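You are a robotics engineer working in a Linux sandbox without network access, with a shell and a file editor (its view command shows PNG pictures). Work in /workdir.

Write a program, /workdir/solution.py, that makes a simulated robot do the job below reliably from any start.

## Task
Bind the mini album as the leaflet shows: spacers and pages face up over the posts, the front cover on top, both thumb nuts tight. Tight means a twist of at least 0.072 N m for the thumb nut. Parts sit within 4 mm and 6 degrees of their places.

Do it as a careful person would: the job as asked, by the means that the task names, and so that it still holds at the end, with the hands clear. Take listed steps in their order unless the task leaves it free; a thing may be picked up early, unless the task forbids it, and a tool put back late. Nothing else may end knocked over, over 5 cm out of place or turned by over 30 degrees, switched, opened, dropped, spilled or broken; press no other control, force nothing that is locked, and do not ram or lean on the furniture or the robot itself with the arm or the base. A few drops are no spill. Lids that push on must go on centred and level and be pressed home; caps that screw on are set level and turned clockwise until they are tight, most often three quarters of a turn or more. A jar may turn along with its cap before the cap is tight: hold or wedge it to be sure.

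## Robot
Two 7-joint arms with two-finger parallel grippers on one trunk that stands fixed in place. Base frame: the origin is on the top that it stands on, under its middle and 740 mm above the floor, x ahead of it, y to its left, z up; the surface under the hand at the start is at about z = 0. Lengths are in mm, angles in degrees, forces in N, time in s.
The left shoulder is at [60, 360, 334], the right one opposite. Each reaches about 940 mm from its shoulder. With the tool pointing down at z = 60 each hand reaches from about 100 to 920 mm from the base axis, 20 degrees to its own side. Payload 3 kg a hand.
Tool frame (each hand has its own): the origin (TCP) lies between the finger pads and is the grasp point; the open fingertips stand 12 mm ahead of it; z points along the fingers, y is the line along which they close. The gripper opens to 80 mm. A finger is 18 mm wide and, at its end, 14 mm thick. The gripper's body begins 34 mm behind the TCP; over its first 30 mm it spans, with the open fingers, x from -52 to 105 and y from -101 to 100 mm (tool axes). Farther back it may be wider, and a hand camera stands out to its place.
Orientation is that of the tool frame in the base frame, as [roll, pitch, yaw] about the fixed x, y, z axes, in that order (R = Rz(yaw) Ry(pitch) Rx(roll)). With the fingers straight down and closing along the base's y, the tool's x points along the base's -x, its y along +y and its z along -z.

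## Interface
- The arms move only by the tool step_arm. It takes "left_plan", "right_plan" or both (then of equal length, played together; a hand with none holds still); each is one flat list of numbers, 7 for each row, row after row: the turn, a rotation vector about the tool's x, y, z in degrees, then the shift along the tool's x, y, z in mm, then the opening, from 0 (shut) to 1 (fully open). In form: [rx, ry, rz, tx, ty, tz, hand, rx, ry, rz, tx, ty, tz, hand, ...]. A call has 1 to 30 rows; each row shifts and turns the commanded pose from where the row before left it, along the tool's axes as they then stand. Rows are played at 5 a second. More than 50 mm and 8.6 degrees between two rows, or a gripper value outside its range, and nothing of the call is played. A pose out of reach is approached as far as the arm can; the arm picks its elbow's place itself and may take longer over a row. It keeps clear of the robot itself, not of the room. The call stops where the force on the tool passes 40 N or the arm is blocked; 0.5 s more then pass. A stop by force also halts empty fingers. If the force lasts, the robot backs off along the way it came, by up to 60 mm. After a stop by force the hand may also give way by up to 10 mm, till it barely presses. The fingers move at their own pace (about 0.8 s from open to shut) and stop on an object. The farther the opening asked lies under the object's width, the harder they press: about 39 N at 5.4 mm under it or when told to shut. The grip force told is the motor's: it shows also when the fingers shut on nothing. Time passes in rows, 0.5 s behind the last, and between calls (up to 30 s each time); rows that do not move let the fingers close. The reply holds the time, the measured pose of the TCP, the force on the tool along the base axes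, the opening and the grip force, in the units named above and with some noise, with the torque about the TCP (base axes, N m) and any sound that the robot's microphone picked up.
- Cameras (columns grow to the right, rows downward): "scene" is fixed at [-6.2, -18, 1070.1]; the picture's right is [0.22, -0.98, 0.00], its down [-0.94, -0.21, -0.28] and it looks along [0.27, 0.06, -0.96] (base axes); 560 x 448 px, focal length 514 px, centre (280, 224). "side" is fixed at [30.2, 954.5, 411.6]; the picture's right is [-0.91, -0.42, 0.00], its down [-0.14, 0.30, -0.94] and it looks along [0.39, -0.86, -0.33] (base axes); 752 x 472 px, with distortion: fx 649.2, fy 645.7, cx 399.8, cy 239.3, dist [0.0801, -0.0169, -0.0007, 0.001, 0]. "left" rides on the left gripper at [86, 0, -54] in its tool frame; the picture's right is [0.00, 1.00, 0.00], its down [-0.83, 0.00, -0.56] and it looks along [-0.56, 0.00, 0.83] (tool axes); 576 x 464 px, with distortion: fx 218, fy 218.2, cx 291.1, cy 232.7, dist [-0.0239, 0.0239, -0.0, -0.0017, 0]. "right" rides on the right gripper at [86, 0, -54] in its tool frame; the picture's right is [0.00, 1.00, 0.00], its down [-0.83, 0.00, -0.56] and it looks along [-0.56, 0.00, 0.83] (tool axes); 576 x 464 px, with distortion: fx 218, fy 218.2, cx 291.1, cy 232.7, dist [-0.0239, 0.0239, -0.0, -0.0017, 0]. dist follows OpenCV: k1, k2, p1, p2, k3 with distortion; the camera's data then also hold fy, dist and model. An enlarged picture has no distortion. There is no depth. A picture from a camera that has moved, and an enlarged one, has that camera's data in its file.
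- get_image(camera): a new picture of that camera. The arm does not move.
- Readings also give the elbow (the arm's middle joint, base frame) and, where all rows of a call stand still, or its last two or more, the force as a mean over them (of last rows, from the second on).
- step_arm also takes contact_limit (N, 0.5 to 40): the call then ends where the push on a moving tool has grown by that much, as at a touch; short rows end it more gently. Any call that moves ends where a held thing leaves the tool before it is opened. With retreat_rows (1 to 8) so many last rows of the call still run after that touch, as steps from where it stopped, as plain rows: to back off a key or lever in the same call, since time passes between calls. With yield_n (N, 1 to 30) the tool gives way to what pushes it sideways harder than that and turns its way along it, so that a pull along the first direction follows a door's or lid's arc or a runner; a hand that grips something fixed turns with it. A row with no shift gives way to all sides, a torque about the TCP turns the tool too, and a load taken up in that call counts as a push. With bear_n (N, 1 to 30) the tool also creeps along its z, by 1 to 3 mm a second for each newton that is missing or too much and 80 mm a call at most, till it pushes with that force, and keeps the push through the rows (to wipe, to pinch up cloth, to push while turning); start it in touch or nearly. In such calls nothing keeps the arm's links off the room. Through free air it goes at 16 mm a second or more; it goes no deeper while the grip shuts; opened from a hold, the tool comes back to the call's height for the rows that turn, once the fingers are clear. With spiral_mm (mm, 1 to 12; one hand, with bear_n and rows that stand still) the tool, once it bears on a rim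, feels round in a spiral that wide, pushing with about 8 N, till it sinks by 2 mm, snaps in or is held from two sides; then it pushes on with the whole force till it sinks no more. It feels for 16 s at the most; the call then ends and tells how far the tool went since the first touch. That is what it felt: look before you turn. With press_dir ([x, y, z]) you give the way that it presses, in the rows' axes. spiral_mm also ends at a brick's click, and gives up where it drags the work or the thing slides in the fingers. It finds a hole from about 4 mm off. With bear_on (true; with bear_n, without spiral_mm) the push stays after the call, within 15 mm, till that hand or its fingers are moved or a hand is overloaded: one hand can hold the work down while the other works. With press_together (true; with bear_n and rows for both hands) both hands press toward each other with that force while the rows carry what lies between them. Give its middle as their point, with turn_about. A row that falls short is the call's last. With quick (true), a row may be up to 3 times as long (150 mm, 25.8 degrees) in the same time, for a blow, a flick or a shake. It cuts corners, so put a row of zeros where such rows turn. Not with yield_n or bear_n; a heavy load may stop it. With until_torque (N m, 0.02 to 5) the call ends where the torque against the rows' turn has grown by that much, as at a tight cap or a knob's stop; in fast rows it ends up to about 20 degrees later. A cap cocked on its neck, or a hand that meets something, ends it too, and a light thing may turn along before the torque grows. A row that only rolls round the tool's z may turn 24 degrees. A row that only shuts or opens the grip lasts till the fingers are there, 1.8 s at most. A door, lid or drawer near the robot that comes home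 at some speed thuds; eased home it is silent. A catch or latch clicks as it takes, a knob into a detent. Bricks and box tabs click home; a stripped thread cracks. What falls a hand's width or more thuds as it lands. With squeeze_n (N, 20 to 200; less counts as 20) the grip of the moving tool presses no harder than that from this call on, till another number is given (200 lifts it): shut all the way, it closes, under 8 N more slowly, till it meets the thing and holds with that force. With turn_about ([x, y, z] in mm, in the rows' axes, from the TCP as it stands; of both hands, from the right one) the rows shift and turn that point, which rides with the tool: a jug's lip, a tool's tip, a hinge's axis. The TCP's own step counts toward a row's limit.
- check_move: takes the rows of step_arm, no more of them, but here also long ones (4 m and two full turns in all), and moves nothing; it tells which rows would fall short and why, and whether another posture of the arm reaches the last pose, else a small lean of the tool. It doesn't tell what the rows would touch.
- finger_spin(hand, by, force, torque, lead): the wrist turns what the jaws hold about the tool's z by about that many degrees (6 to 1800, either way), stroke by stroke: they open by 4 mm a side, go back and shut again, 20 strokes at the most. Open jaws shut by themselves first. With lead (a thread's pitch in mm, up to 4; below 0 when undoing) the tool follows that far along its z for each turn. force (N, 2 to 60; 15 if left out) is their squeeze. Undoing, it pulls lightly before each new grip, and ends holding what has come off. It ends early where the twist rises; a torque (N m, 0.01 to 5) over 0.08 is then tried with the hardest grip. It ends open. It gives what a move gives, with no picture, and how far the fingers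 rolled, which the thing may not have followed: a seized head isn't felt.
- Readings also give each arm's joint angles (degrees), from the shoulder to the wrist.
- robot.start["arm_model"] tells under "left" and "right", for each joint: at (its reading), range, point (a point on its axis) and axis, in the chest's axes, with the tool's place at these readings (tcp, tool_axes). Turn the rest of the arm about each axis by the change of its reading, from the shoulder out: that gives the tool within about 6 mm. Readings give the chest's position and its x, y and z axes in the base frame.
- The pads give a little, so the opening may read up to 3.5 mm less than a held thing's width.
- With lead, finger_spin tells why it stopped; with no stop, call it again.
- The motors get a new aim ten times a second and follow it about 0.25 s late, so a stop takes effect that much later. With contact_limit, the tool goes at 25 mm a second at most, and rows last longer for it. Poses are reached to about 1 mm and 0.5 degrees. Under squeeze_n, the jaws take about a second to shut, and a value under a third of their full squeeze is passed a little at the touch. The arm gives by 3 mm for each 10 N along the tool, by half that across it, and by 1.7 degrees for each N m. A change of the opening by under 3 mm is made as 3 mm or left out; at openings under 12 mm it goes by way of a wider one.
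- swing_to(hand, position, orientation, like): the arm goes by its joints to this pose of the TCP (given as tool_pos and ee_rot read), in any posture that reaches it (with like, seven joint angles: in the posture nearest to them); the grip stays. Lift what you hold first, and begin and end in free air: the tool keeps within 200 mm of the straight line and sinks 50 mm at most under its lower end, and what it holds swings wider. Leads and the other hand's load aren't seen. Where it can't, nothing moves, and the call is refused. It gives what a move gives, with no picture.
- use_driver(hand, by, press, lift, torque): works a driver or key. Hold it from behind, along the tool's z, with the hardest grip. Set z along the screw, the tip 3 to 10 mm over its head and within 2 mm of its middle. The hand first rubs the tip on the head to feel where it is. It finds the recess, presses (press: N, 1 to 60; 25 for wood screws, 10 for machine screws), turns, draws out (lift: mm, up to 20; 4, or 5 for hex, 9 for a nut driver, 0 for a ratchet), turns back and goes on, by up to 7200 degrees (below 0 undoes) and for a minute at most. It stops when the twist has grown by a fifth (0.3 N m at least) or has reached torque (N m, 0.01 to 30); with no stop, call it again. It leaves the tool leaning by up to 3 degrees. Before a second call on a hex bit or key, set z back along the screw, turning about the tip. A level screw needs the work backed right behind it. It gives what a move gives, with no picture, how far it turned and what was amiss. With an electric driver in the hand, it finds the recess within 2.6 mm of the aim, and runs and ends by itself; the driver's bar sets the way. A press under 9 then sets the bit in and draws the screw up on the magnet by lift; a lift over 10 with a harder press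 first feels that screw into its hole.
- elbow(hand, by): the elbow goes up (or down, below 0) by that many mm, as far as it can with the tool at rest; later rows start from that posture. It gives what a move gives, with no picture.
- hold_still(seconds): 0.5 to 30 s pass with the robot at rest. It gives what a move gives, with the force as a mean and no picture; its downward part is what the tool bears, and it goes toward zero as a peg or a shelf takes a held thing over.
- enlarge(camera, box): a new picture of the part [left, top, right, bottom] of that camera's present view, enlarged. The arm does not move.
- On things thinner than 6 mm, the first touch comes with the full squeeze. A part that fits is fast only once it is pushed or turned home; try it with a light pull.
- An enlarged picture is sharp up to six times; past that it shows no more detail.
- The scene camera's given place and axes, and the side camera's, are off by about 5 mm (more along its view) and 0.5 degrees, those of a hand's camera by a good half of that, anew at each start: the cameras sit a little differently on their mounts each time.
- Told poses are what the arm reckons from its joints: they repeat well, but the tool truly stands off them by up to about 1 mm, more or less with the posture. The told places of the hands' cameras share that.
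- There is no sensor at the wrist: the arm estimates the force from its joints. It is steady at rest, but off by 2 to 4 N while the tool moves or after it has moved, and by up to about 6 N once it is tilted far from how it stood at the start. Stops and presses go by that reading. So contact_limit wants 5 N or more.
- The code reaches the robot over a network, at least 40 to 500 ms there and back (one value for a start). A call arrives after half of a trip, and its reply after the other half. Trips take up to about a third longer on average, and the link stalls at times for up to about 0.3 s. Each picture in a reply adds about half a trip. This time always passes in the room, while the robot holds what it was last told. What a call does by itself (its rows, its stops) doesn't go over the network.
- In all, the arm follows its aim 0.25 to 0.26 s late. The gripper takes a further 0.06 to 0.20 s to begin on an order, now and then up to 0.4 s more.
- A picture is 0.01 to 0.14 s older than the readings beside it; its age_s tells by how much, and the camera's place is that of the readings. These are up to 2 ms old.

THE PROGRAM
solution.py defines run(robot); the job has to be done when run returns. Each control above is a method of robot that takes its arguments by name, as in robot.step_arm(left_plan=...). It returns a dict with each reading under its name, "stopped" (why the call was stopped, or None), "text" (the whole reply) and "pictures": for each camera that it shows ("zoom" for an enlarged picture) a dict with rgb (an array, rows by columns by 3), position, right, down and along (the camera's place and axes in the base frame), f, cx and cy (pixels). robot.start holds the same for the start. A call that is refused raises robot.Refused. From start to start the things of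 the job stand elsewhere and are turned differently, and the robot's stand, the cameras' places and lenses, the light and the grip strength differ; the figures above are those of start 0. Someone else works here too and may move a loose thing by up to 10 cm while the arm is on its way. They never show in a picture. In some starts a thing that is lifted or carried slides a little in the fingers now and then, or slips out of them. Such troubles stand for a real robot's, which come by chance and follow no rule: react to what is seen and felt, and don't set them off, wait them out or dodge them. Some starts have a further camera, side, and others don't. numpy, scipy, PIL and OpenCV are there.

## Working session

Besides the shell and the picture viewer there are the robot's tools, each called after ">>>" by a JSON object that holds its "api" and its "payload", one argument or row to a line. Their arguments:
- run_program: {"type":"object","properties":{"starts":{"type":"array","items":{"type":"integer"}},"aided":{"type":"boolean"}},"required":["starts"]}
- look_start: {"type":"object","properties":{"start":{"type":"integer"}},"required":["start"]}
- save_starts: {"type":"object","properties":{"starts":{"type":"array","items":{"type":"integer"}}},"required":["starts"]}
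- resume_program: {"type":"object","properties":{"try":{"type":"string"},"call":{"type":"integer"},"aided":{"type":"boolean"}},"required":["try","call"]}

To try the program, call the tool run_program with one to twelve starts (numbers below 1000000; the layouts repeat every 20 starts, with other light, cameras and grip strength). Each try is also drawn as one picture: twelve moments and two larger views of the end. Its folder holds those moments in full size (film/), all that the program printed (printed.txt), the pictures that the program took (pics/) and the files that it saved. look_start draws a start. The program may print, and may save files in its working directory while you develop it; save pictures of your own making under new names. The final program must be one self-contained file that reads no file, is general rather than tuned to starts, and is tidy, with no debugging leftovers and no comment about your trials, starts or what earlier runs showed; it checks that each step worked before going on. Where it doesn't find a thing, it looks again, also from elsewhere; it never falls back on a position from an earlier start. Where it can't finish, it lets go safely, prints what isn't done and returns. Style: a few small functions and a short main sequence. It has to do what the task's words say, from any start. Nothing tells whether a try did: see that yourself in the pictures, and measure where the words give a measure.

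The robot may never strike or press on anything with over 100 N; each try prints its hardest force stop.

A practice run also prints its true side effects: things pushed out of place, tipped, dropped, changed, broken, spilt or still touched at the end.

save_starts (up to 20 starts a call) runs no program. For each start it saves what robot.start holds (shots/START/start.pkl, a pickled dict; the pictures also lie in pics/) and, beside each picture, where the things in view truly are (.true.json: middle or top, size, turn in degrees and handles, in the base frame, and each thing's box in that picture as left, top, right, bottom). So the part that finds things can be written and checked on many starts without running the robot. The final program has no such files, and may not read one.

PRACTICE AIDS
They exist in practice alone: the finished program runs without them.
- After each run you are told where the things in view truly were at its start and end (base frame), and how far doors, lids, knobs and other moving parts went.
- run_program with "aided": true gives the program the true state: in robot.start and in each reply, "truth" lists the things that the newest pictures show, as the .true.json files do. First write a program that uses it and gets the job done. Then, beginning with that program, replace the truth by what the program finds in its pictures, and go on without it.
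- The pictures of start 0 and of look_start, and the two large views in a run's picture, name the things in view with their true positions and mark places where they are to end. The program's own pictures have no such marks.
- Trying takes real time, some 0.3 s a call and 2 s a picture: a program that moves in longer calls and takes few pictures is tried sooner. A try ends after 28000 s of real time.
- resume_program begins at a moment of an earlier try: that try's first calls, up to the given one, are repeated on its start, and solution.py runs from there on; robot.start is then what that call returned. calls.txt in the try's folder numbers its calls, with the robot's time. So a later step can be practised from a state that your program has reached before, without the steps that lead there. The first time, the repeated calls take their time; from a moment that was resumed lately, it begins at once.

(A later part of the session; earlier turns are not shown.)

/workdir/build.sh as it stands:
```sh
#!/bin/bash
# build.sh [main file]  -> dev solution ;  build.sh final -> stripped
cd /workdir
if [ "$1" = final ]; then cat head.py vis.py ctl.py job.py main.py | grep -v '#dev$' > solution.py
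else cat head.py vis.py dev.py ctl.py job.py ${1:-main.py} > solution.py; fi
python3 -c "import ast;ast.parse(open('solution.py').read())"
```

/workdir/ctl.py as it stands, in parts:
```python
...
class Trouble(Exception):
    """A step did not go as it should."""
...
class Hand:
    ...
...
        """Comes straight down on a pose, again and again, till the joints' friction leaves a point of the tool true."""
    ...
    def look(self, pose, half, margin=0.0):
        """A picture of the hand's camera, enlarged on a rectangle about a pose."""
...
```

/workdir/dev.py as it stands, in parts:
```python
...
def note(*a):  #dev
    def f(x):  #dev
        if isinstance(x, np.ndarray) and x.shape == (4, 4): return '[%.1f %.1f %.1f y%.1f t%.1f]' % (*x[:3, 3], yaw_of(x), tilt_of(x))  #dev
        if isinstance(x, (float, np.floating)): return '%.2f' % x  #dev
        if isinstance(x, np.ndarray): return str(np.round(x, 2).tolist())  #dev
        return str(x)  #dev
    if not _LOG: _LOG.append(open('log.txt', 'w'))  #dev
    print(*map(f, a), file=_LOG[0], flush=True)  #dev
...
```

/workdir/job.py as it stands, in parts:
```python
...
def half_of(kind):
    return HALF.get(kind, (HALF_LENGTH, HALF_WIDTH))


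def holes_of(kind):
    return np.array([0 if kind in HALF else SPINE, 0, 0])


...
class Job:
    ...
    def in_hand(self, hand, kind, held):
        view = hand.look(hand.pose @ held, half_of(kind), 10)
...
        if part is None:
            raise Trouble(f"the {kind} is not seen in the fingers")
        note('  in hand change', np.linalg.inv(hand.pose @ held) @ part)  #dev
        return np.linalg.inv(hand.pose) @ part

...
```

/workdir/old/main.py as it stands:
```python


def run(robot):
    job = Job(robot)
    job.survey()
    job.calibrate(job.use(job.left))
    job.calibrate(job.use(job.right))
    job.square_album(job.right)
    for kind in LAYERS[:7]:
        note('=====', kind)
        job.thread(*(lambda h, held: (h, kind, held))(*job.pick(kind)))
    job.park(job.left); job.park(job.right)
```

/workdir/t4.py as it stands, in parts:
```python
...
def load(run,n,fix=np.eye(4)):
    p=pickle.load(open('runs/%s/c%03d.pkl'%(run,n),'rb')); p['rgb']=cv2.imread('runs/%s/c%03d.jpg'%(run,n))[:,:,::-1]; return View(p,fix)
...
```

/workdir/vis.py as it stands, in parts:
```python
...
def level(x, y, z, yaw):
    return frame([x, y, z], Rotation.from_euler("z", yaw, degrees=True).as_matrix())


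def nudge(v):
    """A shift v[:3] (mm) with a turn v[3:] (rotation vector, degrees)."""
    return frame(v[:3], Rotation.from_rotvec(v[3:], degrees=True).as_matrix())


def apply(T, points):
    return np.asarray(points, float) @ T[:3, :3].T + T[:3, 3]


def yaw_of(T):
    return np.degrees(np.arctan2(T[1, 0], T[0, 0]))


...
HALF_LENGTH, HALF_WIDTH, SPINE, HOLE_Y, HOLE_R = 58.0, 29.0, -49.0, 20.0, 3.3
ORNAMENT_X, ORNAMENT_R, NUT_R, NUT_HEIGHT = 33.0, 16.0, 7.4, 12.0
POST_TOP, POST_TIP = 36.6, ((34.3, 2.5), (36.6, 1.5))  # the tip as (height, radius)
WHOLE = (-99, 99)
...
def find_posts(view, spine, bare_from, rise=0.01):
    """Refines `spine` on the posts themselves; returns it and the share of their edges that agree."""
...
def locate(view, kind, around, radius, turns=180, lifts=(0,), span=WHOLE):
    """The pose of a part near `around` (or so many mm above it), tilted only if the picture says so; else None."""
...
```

```bash
cd /workdir && cat ctl.py && cat dev.py && cat main.py
```

```text
# ---------------------------------------------------------------- moving

TIP = 12.0


class Trouble(Exception):
    """A step did not go as it should."""


def tool(position, heading, pitch=0.0):
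    """A downward tool pose, its camera toward `heading` and raised by `pitch`."""
    return level(*position, heading) @ nudge([0, 0, 0, 180, 0, 0]) @ nudge([0, 0, 0, 0, pitch, 0])


def heading_of(T):
    return np.degrees(np.arctan2(T[0, 1], -T[1, 1]))


def raised(T, by):
    return level(0, 0, by, 0) @ T


def near(A, B, distance):
    miss = np.linalg.inv(A) @ B
    return np.linalg.norm(miss[:3, 3]) < distance and np.trace(miss[:3, :3]) > 2.998


class Link:
    """The robot and its newest readings."""

    def __init__(self, robot):
        self.robot, self.state = robot, robot.start
        self.n = 0  #dev

    def call(self, control, **arguments):
        try:
            reply = getattr(self.robot, control)(**arguments)
        except self.robot.Refused as refusal:
            raise Trouble(f"{control} was refused: {refusal}")
        if "left_tool_pos" in reply:
            self.state = reply
        logcall(self, control, arguments, reply)  #dev
        return reply


class Hand:
    def __init__(self, link, name):
        self.link, self.name, self.side = link, name, 1 if name == "left" else -1
        self.aim, self.opening = self.pose, min(1.0, self["width"] / 80)
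        self.lens, self.fix = View(link.state["pictures"][name]), np.eye(4)
        self.mount = np.linalg.inv(self.pose) @ self.lens.told

    def __getitem__(self, reading):
        return self.link.state[self.name + "_" + reading]

    @property
    def pose(self):
        return frame(self["tool_pos"], Rotation.from_euler("xyz", self["ee_rot"], degrees=True).as_matrix())

    def bearing(self, T):
        return np.degrees(np.arctan2(T[1, 3] - 360 * self.side, T[0, 3] - 60))

    def wrist_at(self, T):
        """The last joint's angle in a usual posture at this pose."""
        return wrap(self.side * (heading_of(T) - 180 - self.bearing(T)) + 45) - 45

    def line(self, start, goal, step, degrees=8):
        """Poses along a straight line, turning the way round that the wrist allows."""
        turn = wrap(heading_of(goal) - heading_of(start))
        if abs(turn) > 20:
            wrist = self["joint angles"][6] + self.side * (turn - wrap(self.bearing(goal) - self.bearing(start)))
            turn += 360 * self.side * round((self.wrist_at(goal) - wrist) / 360)
        lean = Rotation.from_matrix((level(0, 0, 0, turn) @ start)[:3, :3].T @ goal[:3, :3]).as_rotvec(degrees=True)
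        shift = goal[:3, 3] - start[:3, 3]
        count = int(max(1, np.ceil(np.linalg.norm(shift) / step), np.ceil((abs(turn) + np.linalg.norm(lean)) / degrees)))
        return [frame(start[:3, 3] + s * shift, (level(0, 0, 0, s * turn) @ start @ nudge([0, 0, 0, *(s * lean)]))[:3, :3])
                for s in np.arange(1, count + 1) / count]

    def plan(self, poses):
        rows = [np.linalg.inv(a) @ b for a, b in zip([self.aim] + poses, poses)]
        return {self.name + "_plan": [float(x) for row in rows for x in (
            *Rotation.from_matrix(row[:3, :3]).as_rotvec(degrees=True), *row[:3, 3], self.opening)]}

    def follow(self, poses, **options):
        """Plays the poses; tells whether they ran to their end."""
        for i in range(0, len(poses), 30):
            if self.link.call("step_arm", **self.plan(poses[i:i + 30]), **options)["stopped"]:
                self.aim = self.pose
                return False
            self.aim = poses[i:i + 30][-1]
        return True

    def must(self, ran):
        if not ran:
            raise Trouble(f"the {self.name} hand was stopped: {self.link.state['stopped']}")

    def move(self, goal, step=40.0, width=None):
        """Moves through free air in a straight line."""
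        self.opening = self.opening if width is None else width / 80
        for _ in range(2):
            self.must(self.follow(self.line(self.aim, goal, step) + [goal] * 3))
            if near(goal, self.pose, 4):
                return
            self.aim = self.pose
        raise Trouble(f"the {self.name} hand cannot reach {np.round(goal[:3, 3])}")

    def touch(self, goal, step=2.0, limit=7):
        """Moves gently until it meets something; tells whether it got all the way."""
        return self.follow(self.line(self.aim, goal, step) + [goal], contact_limit=limit)

    def approach(self, goal, point=(0, 0, 0), within=0.35):
        """Comes straight down on a pose, again and again, till the joints' friction leaves a point of the tool true."""
        offset = np.zeros(3)
        for _ in range(4):
            end = frame(offset) @ goal
            self.must(self.follow(self.line(self.aim, raised(end, 12), 20) + [raised(end, h) for h in (12, 10, 8, 6, 4, 2, 0, 0)]))
            miss = apply(goal, point) - apply(self.pose, point)
            note('  approach miss', miss)  #dev
            if np.hypot(*miss[:2]) < within and abs(miss[2]) < 0.7:
                break
            offset = np.clip(offset + 0.7 * miss, -3, 3)

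    def feel_in(self):
        """Bears down and feels round in a small spiral till what it holds sinks."""
        down = [float(x) for x in -self.aim[2, :3]]
        self.follow([self.aim] * 3, bear_n=8, spiral_mm=3, press_dir=down)
        self.aim = self.pose

    def grip(self, width, squeeze=25):
        self.opening = width / 80
        self.follow([self.aim], squeeze_n=squeeze)

    def way(self, goal, height):
        """The corners of a path up to a safe height, across and down."""
        return [raised(T, max(0.0, height - T[2, 3])) for T in (self.aim, goal)] + [goal]

    def travel(self, goal, height, width=None):
        for i, corner in enumerate(self.way(goal, height)):
            if i == 1 or not near(corner, self.aim, 2):
                self.move(corner, width=width if i else None)

    def reaches(self, goal, height):
        corners = [self.aim] + self.way(goal, height)
        poses = [T for a, b in zip(corners, corners[1:]) for T in self.line(a, b, 120, 25)]
        return "every row is in reach" in self.link.call("check_move", **self.plan(poses))["text"]

    def look(self, pose, half, margin=0.0):
        """A picture of the hand's camera, enlarged on a rectangle about a pose."""
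        corners = [[x * (half[0] + margin), y * (half[1] + margin), 0] for x in (-1, 1) for y in (-1, 1)]
        px = self.lens.project(apply(pose, corners), self.pose @ self.mount @ self.fix)
        size = np.array(self.lens.rgb.shape[1::-1])
        low = np.clip(px.min(0), 0, size - 100)
        window = [int(b) for b in (*low, *np.clip(px.max(0), low + 80, size))]
        return View(self.link.call("enlarge", camera=self.name, box=window)["pictures"]["zoom"], self.fix)
import pickle as _p, time as _t  #dev
_LOG = []  #dev
def note(*a):  #dev
    def f(x):  #dev
        if isinstance(x, np.ndarray) and x.shape == (4, 4): return '[%.1f %.1f %.1f y%.1f t%.1f]' % (*x[:3, 3], yaw_of(x), tilt_of(x))  #dev
        if isinstance(x, (float, np.floating)): return '%.2f' % x  #dev
        if isinstance(x, np.ndarray): return str(np.round(x, 2).tolist())  #dev
        return str(x)  #dev
    if not _LOG: _LOG.append(open('log.txt', 'w'))  #dev
    print(*map(f, a), file=_LOG[0], flush=True)  #dev
def logcall(self, control, arguments, reply):  #dev
    self.n += 1  #dev
    h = 'left' if 'left_plan' in arguments or arguments.get('hand') == 'left' or arguments.get('camera') == 'left' else 'right'  #dev
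    extra = [l for l in reply['text'].split('\n') if not l.startswith(('left_', 'right_', 'chest', 'time')) and 'joints allow' not in l and 'of its own' not in l]  #dev
    note('#%d' % self.n, control, h[0].upper(), {k: v for k, v in arguments.items() if k not in ('left_plan', 'right_plan', 'hand', 'camera', 'box', 'like', 'position', 'orientation')} or '', *([reply[h + k] for k in ('_tool_pos', '_force', '_width', '_finger_force')] + [reply[h + '_ft_torque'][2], [round(a) for a in reply[h + '_joint angles']]] if h + '_tool_pos' in reply and control not in ('enlarge', 'get_image', 'check_move') else []), *extra)  #dev
    if 'truth' in reply and reply['pictures']: self.truth = reply['truth']  #dev
    for p in reply.get('pictures', {}).values(): cv2.imwrite('c%03d.jpg' % self.n, p['rgb'][:, :, ::-1], [1, 95]); _p.dump({k: v for k, v in p.items() if k != 'rgb'}, open('c%03d.pkl' % self.n, 'wb'))  #dev
def keep(job, label):  #dev
    d = {k: v for k, v in job.__dict__.items() if k not in ('link', 'left', 'right')}  #dev
    hands = [dict(aim=h.aim, opening=h.opening, fix=h.fix, mount=h.mount, lens={k: v for k, v in h.lens.picture.items() if k != 'rgb'}) for h in (job.left, job.right)]  #dev
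    _p.dump((job.link.n, d, hands), open('state_%03d.pkl' % job.link.n, 'wb'))  #dev
    note('=====', label, 'call', job.link.n)  #dev
def restore(robot, blob):  #dev
    n, d, hands = _p.loads(bytes.fromhex(blob))  #dev
    job = Job.__new__(Job); job.__dict__.update(d); job.link = Link(robot); job.link.n = n  #dev
    if 'left_tool_pos' not in robot.start: job.link.call('hold_still', seconds=0.5)  #dev
    job.link.state = dict(job.link.state, pictures={k: dict(h['lens'], rgb=np.zeros((464, 576, 3), np.uint8)) for k, h in zip(('left', 'right'), hands)})  #dev
    job.left, job.right = Hand(job.link, 'left'), Hand(job.link, 'right')  #dev
    for h, s in zip((job.left, job.right), hands): h.aim, h.opening, h.fix, h.mount = s['aim'], s['opening'], s['fix'], s['mount']  #dev
    return job  #dev


def run(robot):
    job = Job(robot)
    try:
        job.survey()
        job.calibrate(job.use("left"))
        job.calibrate(job.use("right"))
        job.square_album(job.right)
        for kind in LAYERS:
            job.add(kind)
        keep(job, 'nuts')  #dev
    except Trouble as t:
        print(t, job.stack)
    job.park(job.left); job.park(job.right)
```

```bash
cd /workdir && cat job.py && cat mkres.py lg.sh
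```

```text
# ---------------------------------------------------------------- the job

LAYERS = ("spacer", "pink", "spacer", "yellow", "spacer", "green", "spacer", "blue", "spacer", "front")
RAILS, BOARD = 14.0, 6.0  # heights of what the parts lie on
SHOULDER = 29.3  # where a post's thread ends on its shaft
SQUARE = -90.0  # the album's turn for working on it
LOOKOUTS = ((420, 340), (420, 70), (420, -200))
HALF = dict(spacer=(9, HALF_WIDTH), nut=(8, 8))


def half_of(kind):
    return HALF.get(kind, (HALF_LENGTH, HALF_WIDTH))


def holes_of(kind):
    return np.array([0 if kind in HALF else SPINE, 0, 0])


def rest_height(kind):
    return dict(back=0, nut=BOARD).get(kind, RAILS) + THICKNESS[kind]


def seat_of(kind, underside):
    """A layer's pose on the posts, in the album's frame."""
    return level(SPINE - holes_of(kind)[0], 0, underside + THICKNESS[kind], 0)


def grasps_of(kind, part, depth):
    """Ways to take a part, best first: (hand, tool pose in the part's frame, width gripped)."""
    free = max(0.0, min(depth, part[2, 3] - THICKNESS[kind] - BOARD - 2))
    tips = -THICKNESS[kind] - free - 0.3

    def over(x, tips, heading, pitch):
        return tool([x, 0, tips + TIP * np.cos(np.radians(pitch)) + 9 * abs(np.sin(np.radians(pitch)))], heading, pitch)

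    if kind == "spacer":
        headings = sorted((90, -90), key=lambda h: abs(wrap(yaw_of(part) + h - 180)))
        return [(hand, over(0, tips, h, pitch), 18) for hand in ("right", "left") for h in headings
                for pitch in ((35, 0) if free else (0, 20))]
    edges = [(hand, over(x, tips, 180, 0), 58) for hand in ("left", "right") for x in (-29, -10, 10)]
    disc = [("right", over(ORNAMENT_X, -0.2, 90, pitch), 32) for pitch in (0, -4, -8)]
    return edges[:3] + disc * (kind == "blue") + edges[3:]


class Job:
    def __init__(self, robot):
        self.link = Link(robot)
        self.left, self.right = Hand(self.link, "left"), Hand(self.link, "right")
        self.places = {}  # where the parts were last seen
        self.vacant = []  # where pages have lain
        self.stack = ["back"]
        self.album = None  # the pose of the back cover's underside

    @property
    def height(self):
        return sum(THICKNESS[kind] for kind in self.stack)

    def park(self, hand):
        goal = tool([420, 500, 400], 200) if hand is self.left else tool([350, -470, 300], 180)
        if not near(goal, hand.aim, 5):
            hand.travel(goal, 120)
            if abs(hand["joint angles"][2]) > 20:
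                self.link.call("elbow", hand=hand.name, by=200)

    def use(self, name):
        self.park(self.right if name == "left" else self.left)
        return self.left if name == "left" else self.right

    def overview(self, hand, x, y):
        hand.travel(tool([x, y, 230], 180, 34), 150, width=80)
        middle = level(x - 90, y, 0, 0)
        return hand.look(middle, (190, 290)), middle

    def survey(self):
        """Looks down on both boards and notes where the parts lie."""
        for hand in (self.left, self.right):
            hand.move(frame([min(0, 420 - hand.aim[0, 3]), 0, max(0, 280 - hand.aim[2, 3])]) @ hand.aim, width=80)
        scored = {}
        for hand, y, kinds in ((self.left, 310, ("pink", "green", "blue", "back")),
                               (self.right, -170, ("spacer", "nut", "yellow", "front", "back"))):
            view, middle = self.overview(hand, 420, y)
            for kind in kinds:
                found = spot(view, kind, raised(middle, rest_height(kind)), 300, cell=1.5, count=dict(spacer=5, nut=2).get(kind, 1))
                note('survey', kind, *[x for f in found for x in f])  #dev
                if kind not in scored or found[0][0] > scored[kind][0][0]:
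                    scored[kind] = found
        self.places = {kind: sorted((T for score, T in found if score > 0.6), key=lambda T: -T[1, 3]) for kind, found in scored.items()}
        back = self.places["back"][0]
        self.album = level(*back[:2, 3], 0, yaw_of(back))

    def calibrate(self, hand):
        sightings, back = [], raised(self.album, 3)
        for turn, pitch in ((0, 30), (60, 0), (120, 0)):
            hand.travel(tool([*back[:2, 3], 80], 180 - hand.side * turn, pitch), 80)
            view = hand.look(back, half_of("back"), 15)
            back = locate(view, "back", level(*back[:2, 3], 3, yaw_of(back)), 25, 16, (0, -7, 7))
            if back is None:
                raise Trouble("the back cover is not where it was")
            sightings.append((view, back))
            hand.fix, misfit = camera_fix(sightings, 3)
            back = view.told @ hand.fix @ np.linalg.inv(view.pose) @ back
        note('fix', hand.name, hand.fix[:3, 3], misfit, back)  #dev
        self.album = level(*back[:2, 3], 0, yaw_of(back))

    def see_album(self, hand):
        """Finds the album by its top page, then its posts."""
        count = max(i for i, kind in enumerate(self.stack) if kind != "spacer") + 1
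        kind = self.stack[count - 1]
        seat = level(0, 0, sum(THICKNESS[k] for k in self.stack[:count]), 0)
        view = hand.look(self.album @ seat, half_of(kind), 18)
        page = locate(view, kind, self.album @ seat, 20, 16, span=(-39 if count < len(self.stack) else -99, 20))
        if page is None:
            raise Trouble("the album is not where it was")
        spine = level(*apply(page, holes_of(kind))[:2], np.clip(page[2, 3] - seat[2, 3], -1, 1), yaw_of(page))
        edges = post_edges(view, spine @ level(-SPINE, 0, 0, 0), self.height) - [SPINE, 0, 0, 0, 0, 0, 0]
        posts, agree = fit(view, spine, edges, [1, 1, 0.01, 0.01, 0.01, 2], (1.5, 1, 0.7))
        self.album = posts @ level(-SPINE, 0, 0, 0)
        note('  posts', agree, np.linalg.inv(spine) @ posts, 'album', self.album)  #dev

    def square_album(self, hand):
        """Turns the album by its posts so that both hands can work on it."""
        def hold(album, heading):
            return album @ tool([SPINE, 0, self.height + 25], heading)

        goal = level(*self.album[:2, 3], 0, SQUARE)
        heading = min((0, 180), key=lambda h: max(abs(hand.wrist_at(hold(T, h)) + 45) for T in (self.album, goal)))
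        hand.travel(raised(hold(self.album, heading), 50), 80, width=66)
        self.see_album(hand)
        hand.move(hold(self.album, heading), 10)
        hand.grip(0)
        hand.move(raised(hand.aim, 3))
        hand.move(raised(hold(goal, heading), 3), 15)
        hand.move(hold(goal, heading), 2)
        hand.grip(62)
        hand.move(raised(hand.aim, 45))
        self.album = goal

    def choose(self, kind, part):
        for name, grasp, width in grasps_of(kind, part, np.clip(25 - self.height, 2.2, 5)):
            hand = self.use(name)
            if hand.reaches(part @ grasp, 90):
                return hand, grasp, width
        raise Trouble(f"no hand reaches the {kind}")

    def pick(self, kind):
        part = self.places[kind][0]
        hand, grasp, width = self.choose(kind, part)
        hand.travel(raised(part @ grasp, 40), 90, width=width + 18)
        seen = locate(hand.look(part, half_of(kind), 18), kind, part, 20, 16)
        if seen is None:
            raise Trouble(f"the {kind} is not where it was")
        part = self.places[kind][0] = seen
        hand.approach(part @ grasp, within=1.0)
        hand.grip(0)
        if abs(hand["width"] - width + 1) > 2.5:
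            raise Trouble(f"the {kind} is not in the fingers")
        held = np.linalg.inv(hand.pose) @ part
        hand.move(raised(hand.aim, 40), 15)
        return hand, held

    def in_hand(self, hand, kind, held):
        view = hand.look(hand.pose @ held, half_of(kind), 10)
        part = locate(view, kind, hand.pose @ held, 10, 12, span=(-99, 20))
        if part is None:
            raise Trouble(f"the {kind} is not seen in the fingers")
        note('  in hand change', np.linalg.inv(hand.pose @ held) @ part)  #dev
        return np.linalg.inv(hand.pose) @ part

    def thread(self, hand, kind, held):
        """Lowers a held layer over the posts and lets go."""
        if kind == "spacer" and abs(wrap(yaw_of(hand.aim @ held) - yaw_of(self.album))) > 90:
            held = held @ level(0, 0, 0, 180)

        def over(underside):
            return self.album @ seat_of(kind, underside) @ np.linalg.inv(held)

        above = over(max(POST_TOP + 20, self.height + 55))
        hand.travel(frame(-(55 if kind == 'spacer' else 69) * level(0, 0, 0, heading_of(above))[:3, 0]) @ above, 65)
        self.see_album(hand)
        hand.move(over(POST_TOP + 15), 20)
        held = self.in_hand(hand, kind, held)
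        hand.approach(over(POST_TOP + 1.5), apply(held, holes_of(kind)))
        tips = -apply(np.linalg.inv(held), [[-9, 0, TIP], [9, 0, TIP]])[:, 2].min() - THICKNESS[kind]
        end = self.height + max(0.5, tips + 1.2 - 3 * (kind != "spacer"))

        def underside():
            return apply(hand.pose @ held, holes_of(kind))[2] - THICKNESS[kind] - self.album[2, 3]

        free = hand.touch(raised(hand.aim, end - underside()))
        for _ in range(3):
            note('  underside', underside(), end, free)  #dev
            if underside() < SHOULDER - (1.3 if free else 3.5):
                break
            hand.feel_in()
            free = True
        if underside() > POST_TOP - 3:
            raise Trouble(f"the {kind} does not go onto the posts")
        if underside() < end - 0.5:
            hand.move(raised(hand.aim, end - underside()))
        hand.grip(hand["width"] + 13)
        hand.move(raised(hand.aim, 55), 20)

    def seated(self, hand, kind):
        seat = self.album @ seat_of(kind, self.height)
        part = locate(hand.look(seat, half_of(kind), 18), kind, seat, 15, 12, (0, SHOULDER - self.height))
        if part is not None: note('  seated', np.linalg.inv(seat) @ part)  #dev
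        return part is not None and apart(part, seat) < 9 and abs(apply(part, holes_of(kind))[2] - seat[2, 3]) < 2

    def shift(self, hand, kind, held):
        """Lays a page on rails that have come free, where it can be taken by its edges."""
        held = self.in_hand(hand, kind, held)
        for place in self.vacant:
            goal = raised(place, 0.5) @ np.linalg.inv(held)
            if hand.reaches(goal, 65):
                hand.travel(raised(goal, 10), 65)
                hand.touch(goal)
                hand.grip(hand["width"] + 13)
                self.places[kind][0] = place
                return hand.move(raised(hand.aim, 55), 20)
        raise Trouble(f"there is no place to lay the {kind}")

    def add(self, kind):
        keep(self, kind)  #dev
        hand, held = self.pick(kind)
        if abs(hand["width"] - 31) < 3:
            self.shift(hand, kind, held)
            hand, held = self.pick(kind)
        self.thread(hand, kind, held)
        if not self.seated(hand, kind):
            raise Trouble(f"the {kind} is not seated")
        place = self.places[kind].pop(0)
        if THICKNESS[kind] == 2:
            self.vacant.append(place)
        self.stack.append(kind)
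#!/usr/bin/env python3
# mkres.py run call body.py : builds solution.py whose run() restores the Job and calls go(job) of body.py
import sys,os
blob=open('runs/%s/state_%03d.pkl'%(sys.argv[1],int(sys.argv[2])),'rb').read().hex()
open('_res.py','w').write('\n\n'+open(sys.argv[3]).read()+'\n\nBLOB=%r\ndef run(robot):\n    go(restore(robot, BLOB))\n'%blob)
os.system('./build.sh _res.py')
#!/bin/bash
# lg.sh run nlines : compact tail of log
tail -${2:-30} runs/$1/log.txt | sed 's/; the commanded pose.*//; s/{.bear_n.*}/SPIRAL/; s/step_arm //; s/ (\(left\|right\) hand)//; s/\] [-0-9.]* \[[-0-9, ]*\]/]/' | cut -c1-${3:-190}
```

```bash
cd /workdir && cat t4.py t6.py; ls runs | tail -8; cat runs/015*/calls.txt | head -5; ls runs/015* | head -30
```

```text
import pickle,re,sys,numpy as np,cv2
exec(open('vis.py').read()); exec(open('ctl.py').read())
def note(*a): pass
def load(run,n,fix=np.eye(4)):
    p=pickle.load(open('runs/%s/c%03d.pkl'%(run,n),'rb')); p['rgb']=cv2.imread('runs/%s/c%03d.jpg'%(run,n))[:,:,::-1]; return View(p,fix)
if __name__=='__main__':
  run='012_start0'
  L=open('runs/%s/log.txt'%run).read().split('\n')
  fix=pickle.load(open('runs/008_start0/state_031.pkl','rb'))[2][1]['fix']
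  for i,l in enumerate(L):
    if 'change' in l:
        j=max(k for k in range(i) if 'enlarge' in L[k]); n=int(L[j].split()[0][1:])
        pos=np.array(eval(re.search(r'\[.*?\]',L[j-1]).group(0)))
        v=load(run,n,fix); T=v.told@np.linalg.inv(CAMERA)
        x=[float(a) for a in re.search(r'\[(.*?) y',L[i-2]).group(1).split()]
        print(n,np.round(T[:3,3]-pos,2),np.round(apply(np.linalg.inv(T),x),2),l[17:40])
  print({k:x for k,x in v.picture.items() if k!='rgb'})
exec(open('t4.py').read().split("if __name__")[0])
import glob
def P(l):
    m=re.findall(r'\[(\S+) (\S+) (\S+) y(\S+) t(\S+)\]',l)[-1]; return level(*map(float,m[:4]))
LAY=("back","spacer","pink","spacer","yellow","spacer","green","spacer","blue","spacer","front")
def f(T): return '%5.2f %5.2f %5.2f %5.2f'%(*T[:3,3],yaw_of(T))
POST_TOP=float(sys.argv[1]); POST_TIP=((POST_TOP-float(sys.argv[2]),2.5),(POST_TOP,1.5))
for run in ('015_start0','015_start5','015_start6'):
    L=open('runs/%s/log.txt'%run).read().split('\n')
    st=pickle.load(open(sorted(glob.glob('runs/%s/state*'%run))[0],'rb'))[2]
    def pic(i):
        j=max(k for k in range(i) if 'enlarge' in L[k]); return load(run,int(L[j].split()[0][1:]),st[0 if L[j].split()[2]=='L' else 1]['fix'])
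    for i,l in enumerate(L):
        if 'change [' in l:
            c=sum('=====' in x for x in L[:i]); h=sum(THICKNESS[k] for k in LAY[:c])
            k=max(k for k in range(i) if 'posts' in L[k]); page=P(L[k-2]); top=L[k-2].split()[1]
            hz=sum(THICKNESS[q] for q in LAY[:LAY.index(top)+1])
            spine=level(*apply(page,[SPINE,0,0])[:2],page[2,3]-hz,yaw_of(page))
            a,ag=find_posts(pic(k),spine,h,0.01 if len(sys.argv)<4 else 2); out='%s %-6s hover %s (%.2f)'%(run[-1],LAY[c],f(np.linalg.inv(spine)@a),ag)
            if LAY[c]!='spacer':
                b,bg=find_posts(pic(i),a,h,2); out+='  close %s (%.2f)'%(f(np.linalg.inv(a)@b),bg)
            print(out)
012_start0
013_start0
014_start0
014_start5
014_start6
015_start0
015_start5
015_start6
1 2.4 s step_arm
2 4.1 s step_arm
3 6.3 s step_arm
4 6.5 s enlarge
5 38.4 s step_arm
runs/015_start0:
c004.jpg
c004.pkl
c006.jpg
c006.pkl
c009.jpg
c009.pkl
c011.jpg
c011.pkl
c013.jpg
c013.pkl
c017.jpg
c017.pkl
c019.jpg
c019.pkl
c021.jpg
c021.pkl
c024.jpg
c024.pkl
c036.jpg
c036.pkl
c043.jpg
c043.pkl
c045.jpg
c045.pkl
c053.jpg
c053.pkl
c059.jpg
c059.pkl
c067.jpg
```

```bash
cd /workdir && python3 - <<'E'
import re
s=open('vis.py').read()
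s=s.replace("POST_TOP, POST_TIP = 36.6, ((34.3, 2.5), (36.6, 1.5))","POST_TOP, POST_TIP = 37.0, ((34.5, 2.5), (37.0, 1.5))")
open('vis.py','w').write(s)
s=open('job.py').read()
old=s[s.index("        spine = level(*apply(page, holes_of(kind))[:2]"):s.index("    def square_album")]
new='''        self.album = level(*page[:2, 3], np.clip(page[2, 3] - seat[2, 3], -1, 1), yaw_of(page))
        self.see_posts(view)

    def see_posts(self, view, rise=0.01):
        spine = self.album @ level(SPINE, 0, 0, 0)
        posts, agree = find_posts(view, spine, self.height, rise)
        note('  posts', agree, np.linalg.inv(spine) @ posts, 'album', posts @ level(-SPINE, 0, 0, 0))  #dev
        if agree > 0.7:
            self.album = posts @ level(-SPINE, 0, 0, 0)

'''
s=s.replace(old,new)
old=s[s.index("    def in_hand"):s.index("    def thread")]
new='''    def in_hand(self, hand, kind, held):
        """Where a held part is in the tool, and the picture that shows it."""
        view = hand.look(hand.pose @ held, half_of(kind), 10)
        for droop in (0, 8, -8, 16, -16):
            part = locate(view, kind, hand.pose @ nudge([0, 0, 0, 0, droop, 0]) @ held, 10, 12, span=(-99, 20))
            if part is not None:
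                note('  in hand change', np.linalg.inv(hand.pose @ held) @ part)  #dev
                return np.linalg.inv(hand.pose) @ part, view
        raise Trouble(f"the {kind} is not seen in the fingers")

'''
s=s.replace(old,new)
s=s.replace('''        held = self.in_hand(hand, kind, held)
        hand.approach(''','''        held, view = self.in_hand(hand, kind, held)
        if kind != "spacer":
            self.see_posts(view, 2)
        hand.approach(''')
s=s.replace("        held = self.in_hand(hand, kind, held)\n        for place","        held = self.in_hand(hand, kind, held)[0]\n        for place")
s=s.replace("abs(apply(part, holes_of(kind))[2] - seat[2, 3]) < 2","abs(apply(part, holes_of(kind))[2] - seat[2, 3]) < (4 if kind == 'spacer' else 2)")
s=s.replace("for x in (-29, -10, 10)]","for x in (-15, -29, 10)]")
open('job.py','w').write(s)
s=open('ctl.py').read()
E
./build.sh
```

```text
(no output)
```

>>> {"api": "run_program", "payload": {
  "starts": [0,5,6]
}}

```text
start 0: the program ran to its end; ended at 177 s after 65 calls; force stops 0; side effects: none; picture: runs/016_start0/film.png
truly, at the start (base frame, mm): album back cover middle [359.0, 105.0, 18.0], turned 173.0 degrees; spacer strip middle [221.0, -115.0, 16.0], turned -80.0 degrees; pink album page middle [365.0, 336.0, 17.0], turned -85.0 degrees; spacer strip middle [230.0, -164.0, 16.0], turned -80.0 degrees; yellow album page middle [331.0, -160.0, 17.0], turned -80.0 degrees; spacer strip middle [239.0, -213.0, 16.0], turned -80.0 degrees; green album page middle [457.0, 420.0, 17.0], turned -85.0 degrees; spacer strip middle [247.0, -262.0, 16.0], turned -80.0 degrees; blue album page middle [261.0, 372.0, 17.0], turned -85.0 degrees; spacer strip middle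 [256.0, -312.0, 16.0], turned -80.0 degrees; album front cover middle [432.0, -159.0, 16.0], turned -80.0 degrees; thumb nut middle [353.0, -284.0, 12.0], turned 100.0 degrees; thumb nut middle [412.0, -274.0, 12.0], turned 100.0 degrees; mini album leaflet middle [650.0, 108.0, 133.0], turned -90.0 degrees; mini album parts board middle [339.0, -206.0, 7.0], turned -80.0 degrees; mini album parts board middle [360.0, 385.0, 7.0], turned -85.0 degrees
truly, at the end (base frame, mm): album back cover middle [359.0, 106.0, 18.0], turned -89.0 degrees; spacer strip middle [359.0, 155.0, 5.0], turned -89.0 degrees; pink album page middle [360.0, 44.0, 7.0], turned -89.0 degrees; spacer strip middle [230.0, -164.0, 16.0], turned -80.0 degrees; yellow album page middle [331.0, -160.0, 17.0], turned -80.0 degrees; spacer strip middle [239.0, -213.0, 16.0], turned -80.0 degrees; green album page middle [457.0, 420.0, 17.0], turned -85.0 degrees; spacer strip middle [247.0, -262.0, 16.0], turned -80.0 degrees; blue album page middle [261.0, 372.0, 17.0], turned -85.0 degrees; spacer strip middle [256.0, -312.0, 16.0], turned -80.0 degrees; album front cover middle [432.0, -159.0, 16.0], turned -80.0 degrees; thumb nut middle [353.0, -284.0, 12.0], turned 100.0 degrees; thumb nut middle [412.0, -274.0, 12.0], turned 100.0 degrees; mini album parts board middle [339.0, -206.0, 7.0], turned -80.0 degrees; mini album parts board middle [360.0, 385.0, 7.0], turned -85.0 degrees
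the left hand was stopped: stopped in row 10 (left hand): the held thing left the tool; the commanded pose is now the measured one ['back', 'spacer']

start 5: the program ran to its end; ended at 479 s after 207 calls; force stops 0; side effects: none; picture: runs/016_start5/film.png
truly, at the start (base frame, mm): album back cover middle [332.0, 113.0, 18.0], turned 77.0 degrees; spacer strip middle [189.0, -83.0, 16.0], turned -89.0 degrees; pink album page middle [306.0, 357.0, 17.0], turned -94.0 degrees; spacer strip middle [191.0, -133.0, 16.0], turned -89.0 degrees; yellow album page middle [291.0, -145.0, 17.0], turned -89.0 degrees; spacer strip middle [192.0, -183.0, 16.0], turned -89.0 degrees; green album page middle [410.0, 425.0, 17.0], turned -94.0 degrees; spacer strip middle [193.0, -233.0, 16.0], turned -89.0 degrees; blue album page middle [209.0, 408.0, 17.0], turned -94.0 degrees; spacer strip middle [194.0, -283.0, 16.0], turned -89.0 degrees; album front cover middle [391.0, -158.0, 16.0], turned -89.0 degrees; thumb nut middle [294.0, -271.0, 12.0], turned 91.0 degrees; thumb nut middle [371.0, -284.0, 12.0], turned -79.0 degrees; mini album leaflet middle [591.0, 93.0, 133.0], turned -89.0 degrees
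truly, at the end (base frame, mm): album back cover middle [328.0, 113.0, 18.0], turned -90.0 degrees; spacer strip middle [328.0, 162.0, 4.0], turned -90.0 degrees; pink album page middle [327.0, 109.0, 8.0], turned -90.0 degrees; spacer strip middle [328.0, 162.0, 9.0], turned -90.0 degrees; yellow album page middle [327.0, 109.0, 13.0], turned -91.0 degrees; spacer strip middle [327.0, 162.0, 14.0], turned -90.0 degrees; green album page middle [328.0, 109.0, 18.0], turned -90.0 degrees; spacer strip middle [328.0, 162.0, 19.0], turned -90.0 degrees; blue album page middle [209.0, 408.0, 17.0], turned -94.0 degrees; spacer strip middle [194.0, -283.0, 16.0], turned -89.0 degrees; album front cover middle [391.0, -158.0, 16.0], turned -89.0 degrees; thumb nut middle [294.0, -271.0, 12.0], turned 91.0 degrees; thumb nut middle [371.0, -284.0, 12.0], turned -79.0 degrees; mini album parts board middle [292.0, -191.0, 7.0], turned -89.0 degrees; mini album parts board middle [309.0, 406.0, 7.0], turned -94.0 degrees
no hand reaches the blue ['back', 'spacer', 'pink', 'spacer', 'yellow', 'spacer', 'green', 'spacer']

start 6: the program ran to its end; ended at 501 s after 205 calls; force stops 0; side effects: none; picture: runs/016_start6/film.png
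truly, at the start (base frame, mm): album back cover middle [293.0, 118.0, 18.0], turned 3.0 degrees; spacer strip middle [218.0, -45.0, 16.0], turned -100.0 degrees; pink album page middle [312.0, 429.0, 17.0], turned -87.0 degrees; spacer strip middle [210.0, -95.0, 16.0], turned -100.0 degrees; yellow album page middle [306.0, -126.0, 17.0], turned -100.0 degrees; spacer strip middle [201.0, -144.0, 16.0], turned -100.0 degrees; green album page middle [409.0, 508.0, 17.0], turned -87.0 degrees; spacer strip middle [193.0, -193.0, 16.0], turned -100.0 degrees; blue album page middle [210.0, 469.0, 17.0], turned -87.0 degrees; spacer strip middle [184.0, -243.0, 16.0], turned -100.0 degrees; album front cover middle [402.0, -158.0, 16.0], turned -100.0 degrees; thumb nut middle [304.0, -256.0, 12.0], turned 66.0 degrees; thumb nut middle [344.0, -260.0, 12.0], turned 80.0 degrees; mini album leaflet middle [585.0, 210.0, 133.0], turned -89.0 degrees; mini album parts board middle [298.0, -171.0, 7.0], turned -100.0 degrees; mini album parts board middle [310.0, 478.0, 7.0], turned -87.0 degrees
truly, at the end (base frame, mm): album back cover middle [294.0, 110.0, 18.0], turned -89.0 degrees; spacer strip middle [293.0, 159.0, 4.0], turned -88.0 degrees; pink album page middle [294.0, 106.0, 8.0], turned -89.0 degrees; spacer strip middle [293.0, 159.0, 9.0], turned -89.0 degrees; yellow album page middle [293.0, 106.0, 13.0], turned -89.0 degrees; spacer strip middle [293.0, 158.0, 14.0], turned -89.0 degrees; green album page middle [293.0, 105.0, 18.0], turned -89.0 degrees; spacer strip middle [292.0, 159.0, 19.0], turned -89.0 degrees; blue album page middle [210.0, 469.0, 17.0], turned -87.0 degrees; spacer strip middle [184.0, -243.0, 16.0], turned -100.0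 degrees; album front cover middle [402.0, -158.0, 16.0], turned -100.0 degrees; thumb nut middle [304.0, -256.0, 12.0], turned 66.0 degrees; thumb nut middle [344.0, -260.0, 12.0], turned 80.0 degrees; mini album parts board middle [310.0, 478.0, 7.0], turned -87.0 degrees; mini album parts board middle [298.0, -171.0, 7.0], turned -100.0 degrees
no hand reaches the blue ['back', 'spacer', 'pink', 'spacer', 'yellow', 'spacer', 'green', 'spacer']
```

```bash
cd /workdir && ./lg.sh 016_start0 28 200; echo; ./lg.sh 016_start5 22 330
```

```text
  approach miss [0.21, 0.1, -0.59]
#48 R {'contact_limit': 7} [358.3, 156.1, 19.9] [1.4, 1.0, 0.8] 17.40 22.70 0.27 [35, 50, 21, 96, 13, 60, 42]
  underside 9.79 8.98 True
#49 R {'squeeze_n': 25} [358.3, 156.0, 19.9] [1.4, 0.9, 0.9] 30.30 0.10 0.27 [35, 50, 21, 96, 13, 60, 42]
#50 R  [357.9, 156.4, 74.6] [-1.0, 2.6, 0.5] 30.30 0.00 0.20 [34, 44, 22, 98, 14, 64, 44]
#51 enlarge R 
   locate spacer None score 1 agree 0.84 [358.1 156.6 6.3 y-89.2 t0.0]
   locate spacer None score 1 agree 0.86 [358.2 156.6 5.4 y-89.1 t2.7]
  seated [-0.2 0.6 0.4 y0.2 t0.0]
===== pink call 51
#52 R  [358.2, 156.2, 122.1] [-2.3, 1.1, 1.0] 30.30 0.00 0.03 [33, 38, 23, 99, 14, 68, 45]
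#53 R  [350.6, -469.2, 300.9] [0.1, 0.3, 0.6] 30.30 0.10 -0.08 [-8, -43, -12, 161, -10, 62, -13]
#54 check_move L  every row is in reach
#55 L  [359.7, 354.6, 91.8] [0.4, 1.1, -0.8] 75.90 0.00 0.05 [-4, -6, 6, 174, 4, 12, -86]
#56 L  [360.2, 355.4, 62.9] [1.5, -0.7, -1.6] 75.90 0.10 -0.03 [-5, 3, 6, 172, -1, 5, -82]
#57 enlarge L 
   locate pink None score 1 agree 0.90 [363.7 339.2 17.2 y-84.5 t0.0]
   locate pink None score 1 agree 0.89 [363.7 339.2 17.2 y-84.5 t0.3]
#58 L  [362.6, 353.5, 23.8] [2.9, -0.5, 0.1] 75.90 0.10 0.11 [0, 14, -2, 169, -11, -4, -76]
  approach miss [-0.35, 0.61, -1.95]
#59 L  [362.2, 354.6, 22.4] [1.6, 1.0, 1.0] 75.90 0.00 0.07 [0, 15, -3, 169, -11, -4, -76]
  approach miss [0.05, -0.49, -0.55]
#60 L {'squeeze_n': 25} [362.3, 354.6, 22.4] [1.7, 1.1, 1.0] 57.00 22.40 0.06 [0, 15, -3, 169, -11, -4, -76]
#61 L  [362.3, 354.7, 62.0] [1.7, 0.0, -1.6] 57.00 22.30 -0.17 [-11, 3, 10, 172, -6, 5, -80]
#62 L  [362.3, 354.7, 66.4] [2.7, 0.4, -1.5] 57.00 22.00 -0.16 [-12, 2, 12, 172, -3, 6, -82]
#63 L  [359.0, 53.8, 69.9] [1.9, 1.7, -1.8] 39.60 0.00 -0.18 [22, 14, 21, 150, -18, 17, -31] stopped in row 10: the held thing left the tool
#64 L  [358.6, 54.0, 119.8] [0.9, 1.3, -1.1] 0.00 29.80 -0.15 [17, 5, 27, 151, -6, 24, -39]
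#65 L  [419.5, 500.6, 400.0] [0.7, 0.7, -0.6] 0.00 30.40 -0.15 [-25, -31, 3, 139, 2, 72, -3]

#192 R  [328.0, 162.2, 48.8] [-1.1, 1.2, 1.0] 17.10 23.70 0.15 [18, 53, 42, 100, -6, 59, 58]
  approach miss [-0.38, -0.25, -0.13]
#193 R {'contact_limit': 7} [328.0, 162.2, 35.2] [-0.1, 0.9, -0.1] 17.10 24.30 0.20 [19, 55, 41, 100, -6, 58, 57]
  underside 25.03 24.72 True
#194 R {'squeeze_n': 25} [328.0, 162.2, 35.2] [-0.1, 0.8, 0.0] 30.10 0.00 0.20 [19, 55, 41, 100, -6, 58, 57]
#195 R  [328.2, 162.4, 90.1] [-1.1, 1.0, -0.4] 30.10 0.00 0.10 [16, 49, 45, 102, -5, 62, 59]
#196 enlarge R 
   locate spacer None score 1 agree 0.88 [328.2 161.1 20.6 y-89.7 t0.0]
   locate spacer None score 1 agree 0.90 [328.3 161.1 19.8 y-89.6 t1.8]
  seated [-0.4 0.2 -1.1 y0.2 t0.0]
===== blue call 196
#197 R  [328.5, 162.6, 121.1] [-1.0, 2.0, -0.2] 30.10 0.10 0.16 [15, 46, 47, 102, -3, 64, 59]
#198 R  [351.9, -470.1, 303.0] [-1.3, 0.9, -2.2] 30.10 0.10 -0.05 [-34, -43, 13, 161, 10, 62, -29]
#199 check_move L  left hand would fall short: row 5, 6, 7 (row 5: joint 2, 4 at its end (1 is at the shoulder); short by 61.0 mm and 17.0 degrees; no clear posture reaches the last pose from here; it does with the tool turned by [1.0, 30.0, 0.0] degrees about the base axes)
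#200 check_move L  left hand would fall short: row 5, 6, 7 (row 5: joint 2, 4 at its end (1 is at the shoulder); short by 56.0 mm and 16.0 degrees; no clear posture reaches the last pose from here; it does with the tool turned by [1.0, 15.0, 0.0] degrees about the base axes)
#201 check_move L  left hand would fall short: row 5, 6, 7 (row 5: joint 2, 4 at its end (1 is at the shoulder); short by 69.0 mm and 20.0 degrees; no clear posture reaches the last pose from here)
#202 check_move R  right hand would fall short: row 9, 10 (row 9: the arm would meet the other arm; short by 108.0 mm and 22.0 degrees; no clear posture reaches the last pose from here; it does with the tool turned by [22.0, 21.0, 0.0] degrees about the base axes)
#203 check_move R  right hand would fall short: row 9, 10 (row 9: the arm would meet the other arm; short by 104.0 mm and 21.0 degrees; no clear posture reaches the last pose from here; it does with the tool turned by [11.0, 10.0, -1.0] degrees about the base axes)
#204 check_move R  right hand would fall short: row 9, 10 (row 9: the arm would meet the other arm; short by 97.0 mm and 20.0 degrees; no clear posture reaches the last pose from here; it does with the tool turned by [11.0, 10.0, -2.0] degrees about the base axes)
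#205 check_move R  right hand would fall short: row 11, 12, 13 (row 11: the arm would meet the other arm; short by 66.0 mm and 19.0 degrees; no clear posture reaches the last pose from here)
#206 check_move R  right hand would fall short: row 11, 12, 13 (row 11: the arm would meet the other arm; short by 77.0 mm and 21.0 degrees; no clear posture reaches the last pose from here)
#207 check_move R  right hand would fall short: row 11, 12, 13 (row 11: the arm would meet the other arm; short by 54.0 mm and 16.0 degrees; no clear posture reaches the last pose from here)
```

```bash
cd /workdir && cat tr.py | head -20; python3 - <<'E'
import json
out=[]
for s in range(20):
    for t in json.load(open('shots/%d/pics/000_scene.true.json'%s)) if True else []:
        pass
    break
d=json.load(open('shots/0/pics/000_scene.true.json'))
print(type(d), str(d)[:900])
E
ls shots/0 shots/0/pics
```

```text
import json,glob
def truth(i):
    T={}
    for f in sorted(glob.glob(f'shots/{i}/pics/*.true.json')):
        for t in json.load(open(f))['things']:
            T[(t['name'],tuple(t['centre']))]=t
    return list(T.values())
if __name__=='__main__':
  for i in range(20):
    T=truth(i)
    print('==',i,len(T))
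    d={}
    for t in T: d.setdefault(t['name'].replace('album','').replace('mini','').replace('page','').strip(),[]).append(t)
    print('; '.join(k+' '+' '.join('(%d,%d|%d)'%(t['centre'][0],t['centre'][1],t['yaw']) for t in v) for k,v in sorted(d.items())))
  S=set()
  for i in range(20):
    for t in truth(i): S.add((t['name'],tuple(t['size']),tuple(t['foot_top_z'])))
  for s in sorted(S): print(s)
<class 'dict'> {'time_s': 0.0, 'things': [{'name': 'album back cover', 'centre': [359.0, 105.0, 18.0], 'size': [116.0, 58.0, 37.0], 'yaw': 173.0, 'tilt': 0, 'foot_top_z': [0.0, 37.0], 'box': [238, 160, 280, 218]}, {'name': 'spacer strip', 'centre': [221.0, -115.0, 16.0], 'size': [18.0, 58.0, 3.0], 'yaw': -80.0, 'tilt': 0, 'foot_top_z': [14.0, 17.0], 'box': [343, 256, 352, 284]}, {'name': 'pink album page', 'centre': [365.0, 336.0, 17.0], 'size': [124.0, 58.0, 5.0], 'yaw': -85.0, 'tilt': 0, 'foot_top_z': [14.0, 19.0], 'box': [126, 149, 187, 179]}, {'name': 'spacer strip', 'centre': [230.0, -164.0, 16.0], 'size': [18.0, 58.0, 3.0], 'yaw': -80.0, 'tilt': 0, 'foot_top_z': [14.0, 17.0], 'box': [367, 257, 377, 285]}, {'name': 'yellow album page', 'centre': [331.0, -160.0, 17.0], 'size': [124.0, 58.0, 5.0], 'yaw': -80.0, 'tilt': 0, 'foot_top_z': [14.0, 19.0], 'box': [349, 210, 407, 239]}, {'name': 'spacer str
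shots/0:
pics
start.pkl

shots/0/pics:
000_left.json
000_left.png
000_left.true.json
000_right.json
000_right.png
000_right.true.json
000_scene.json
000_scene.png
000_scene.true.json
000_side.json
000_side.png
000_side.true.json
```

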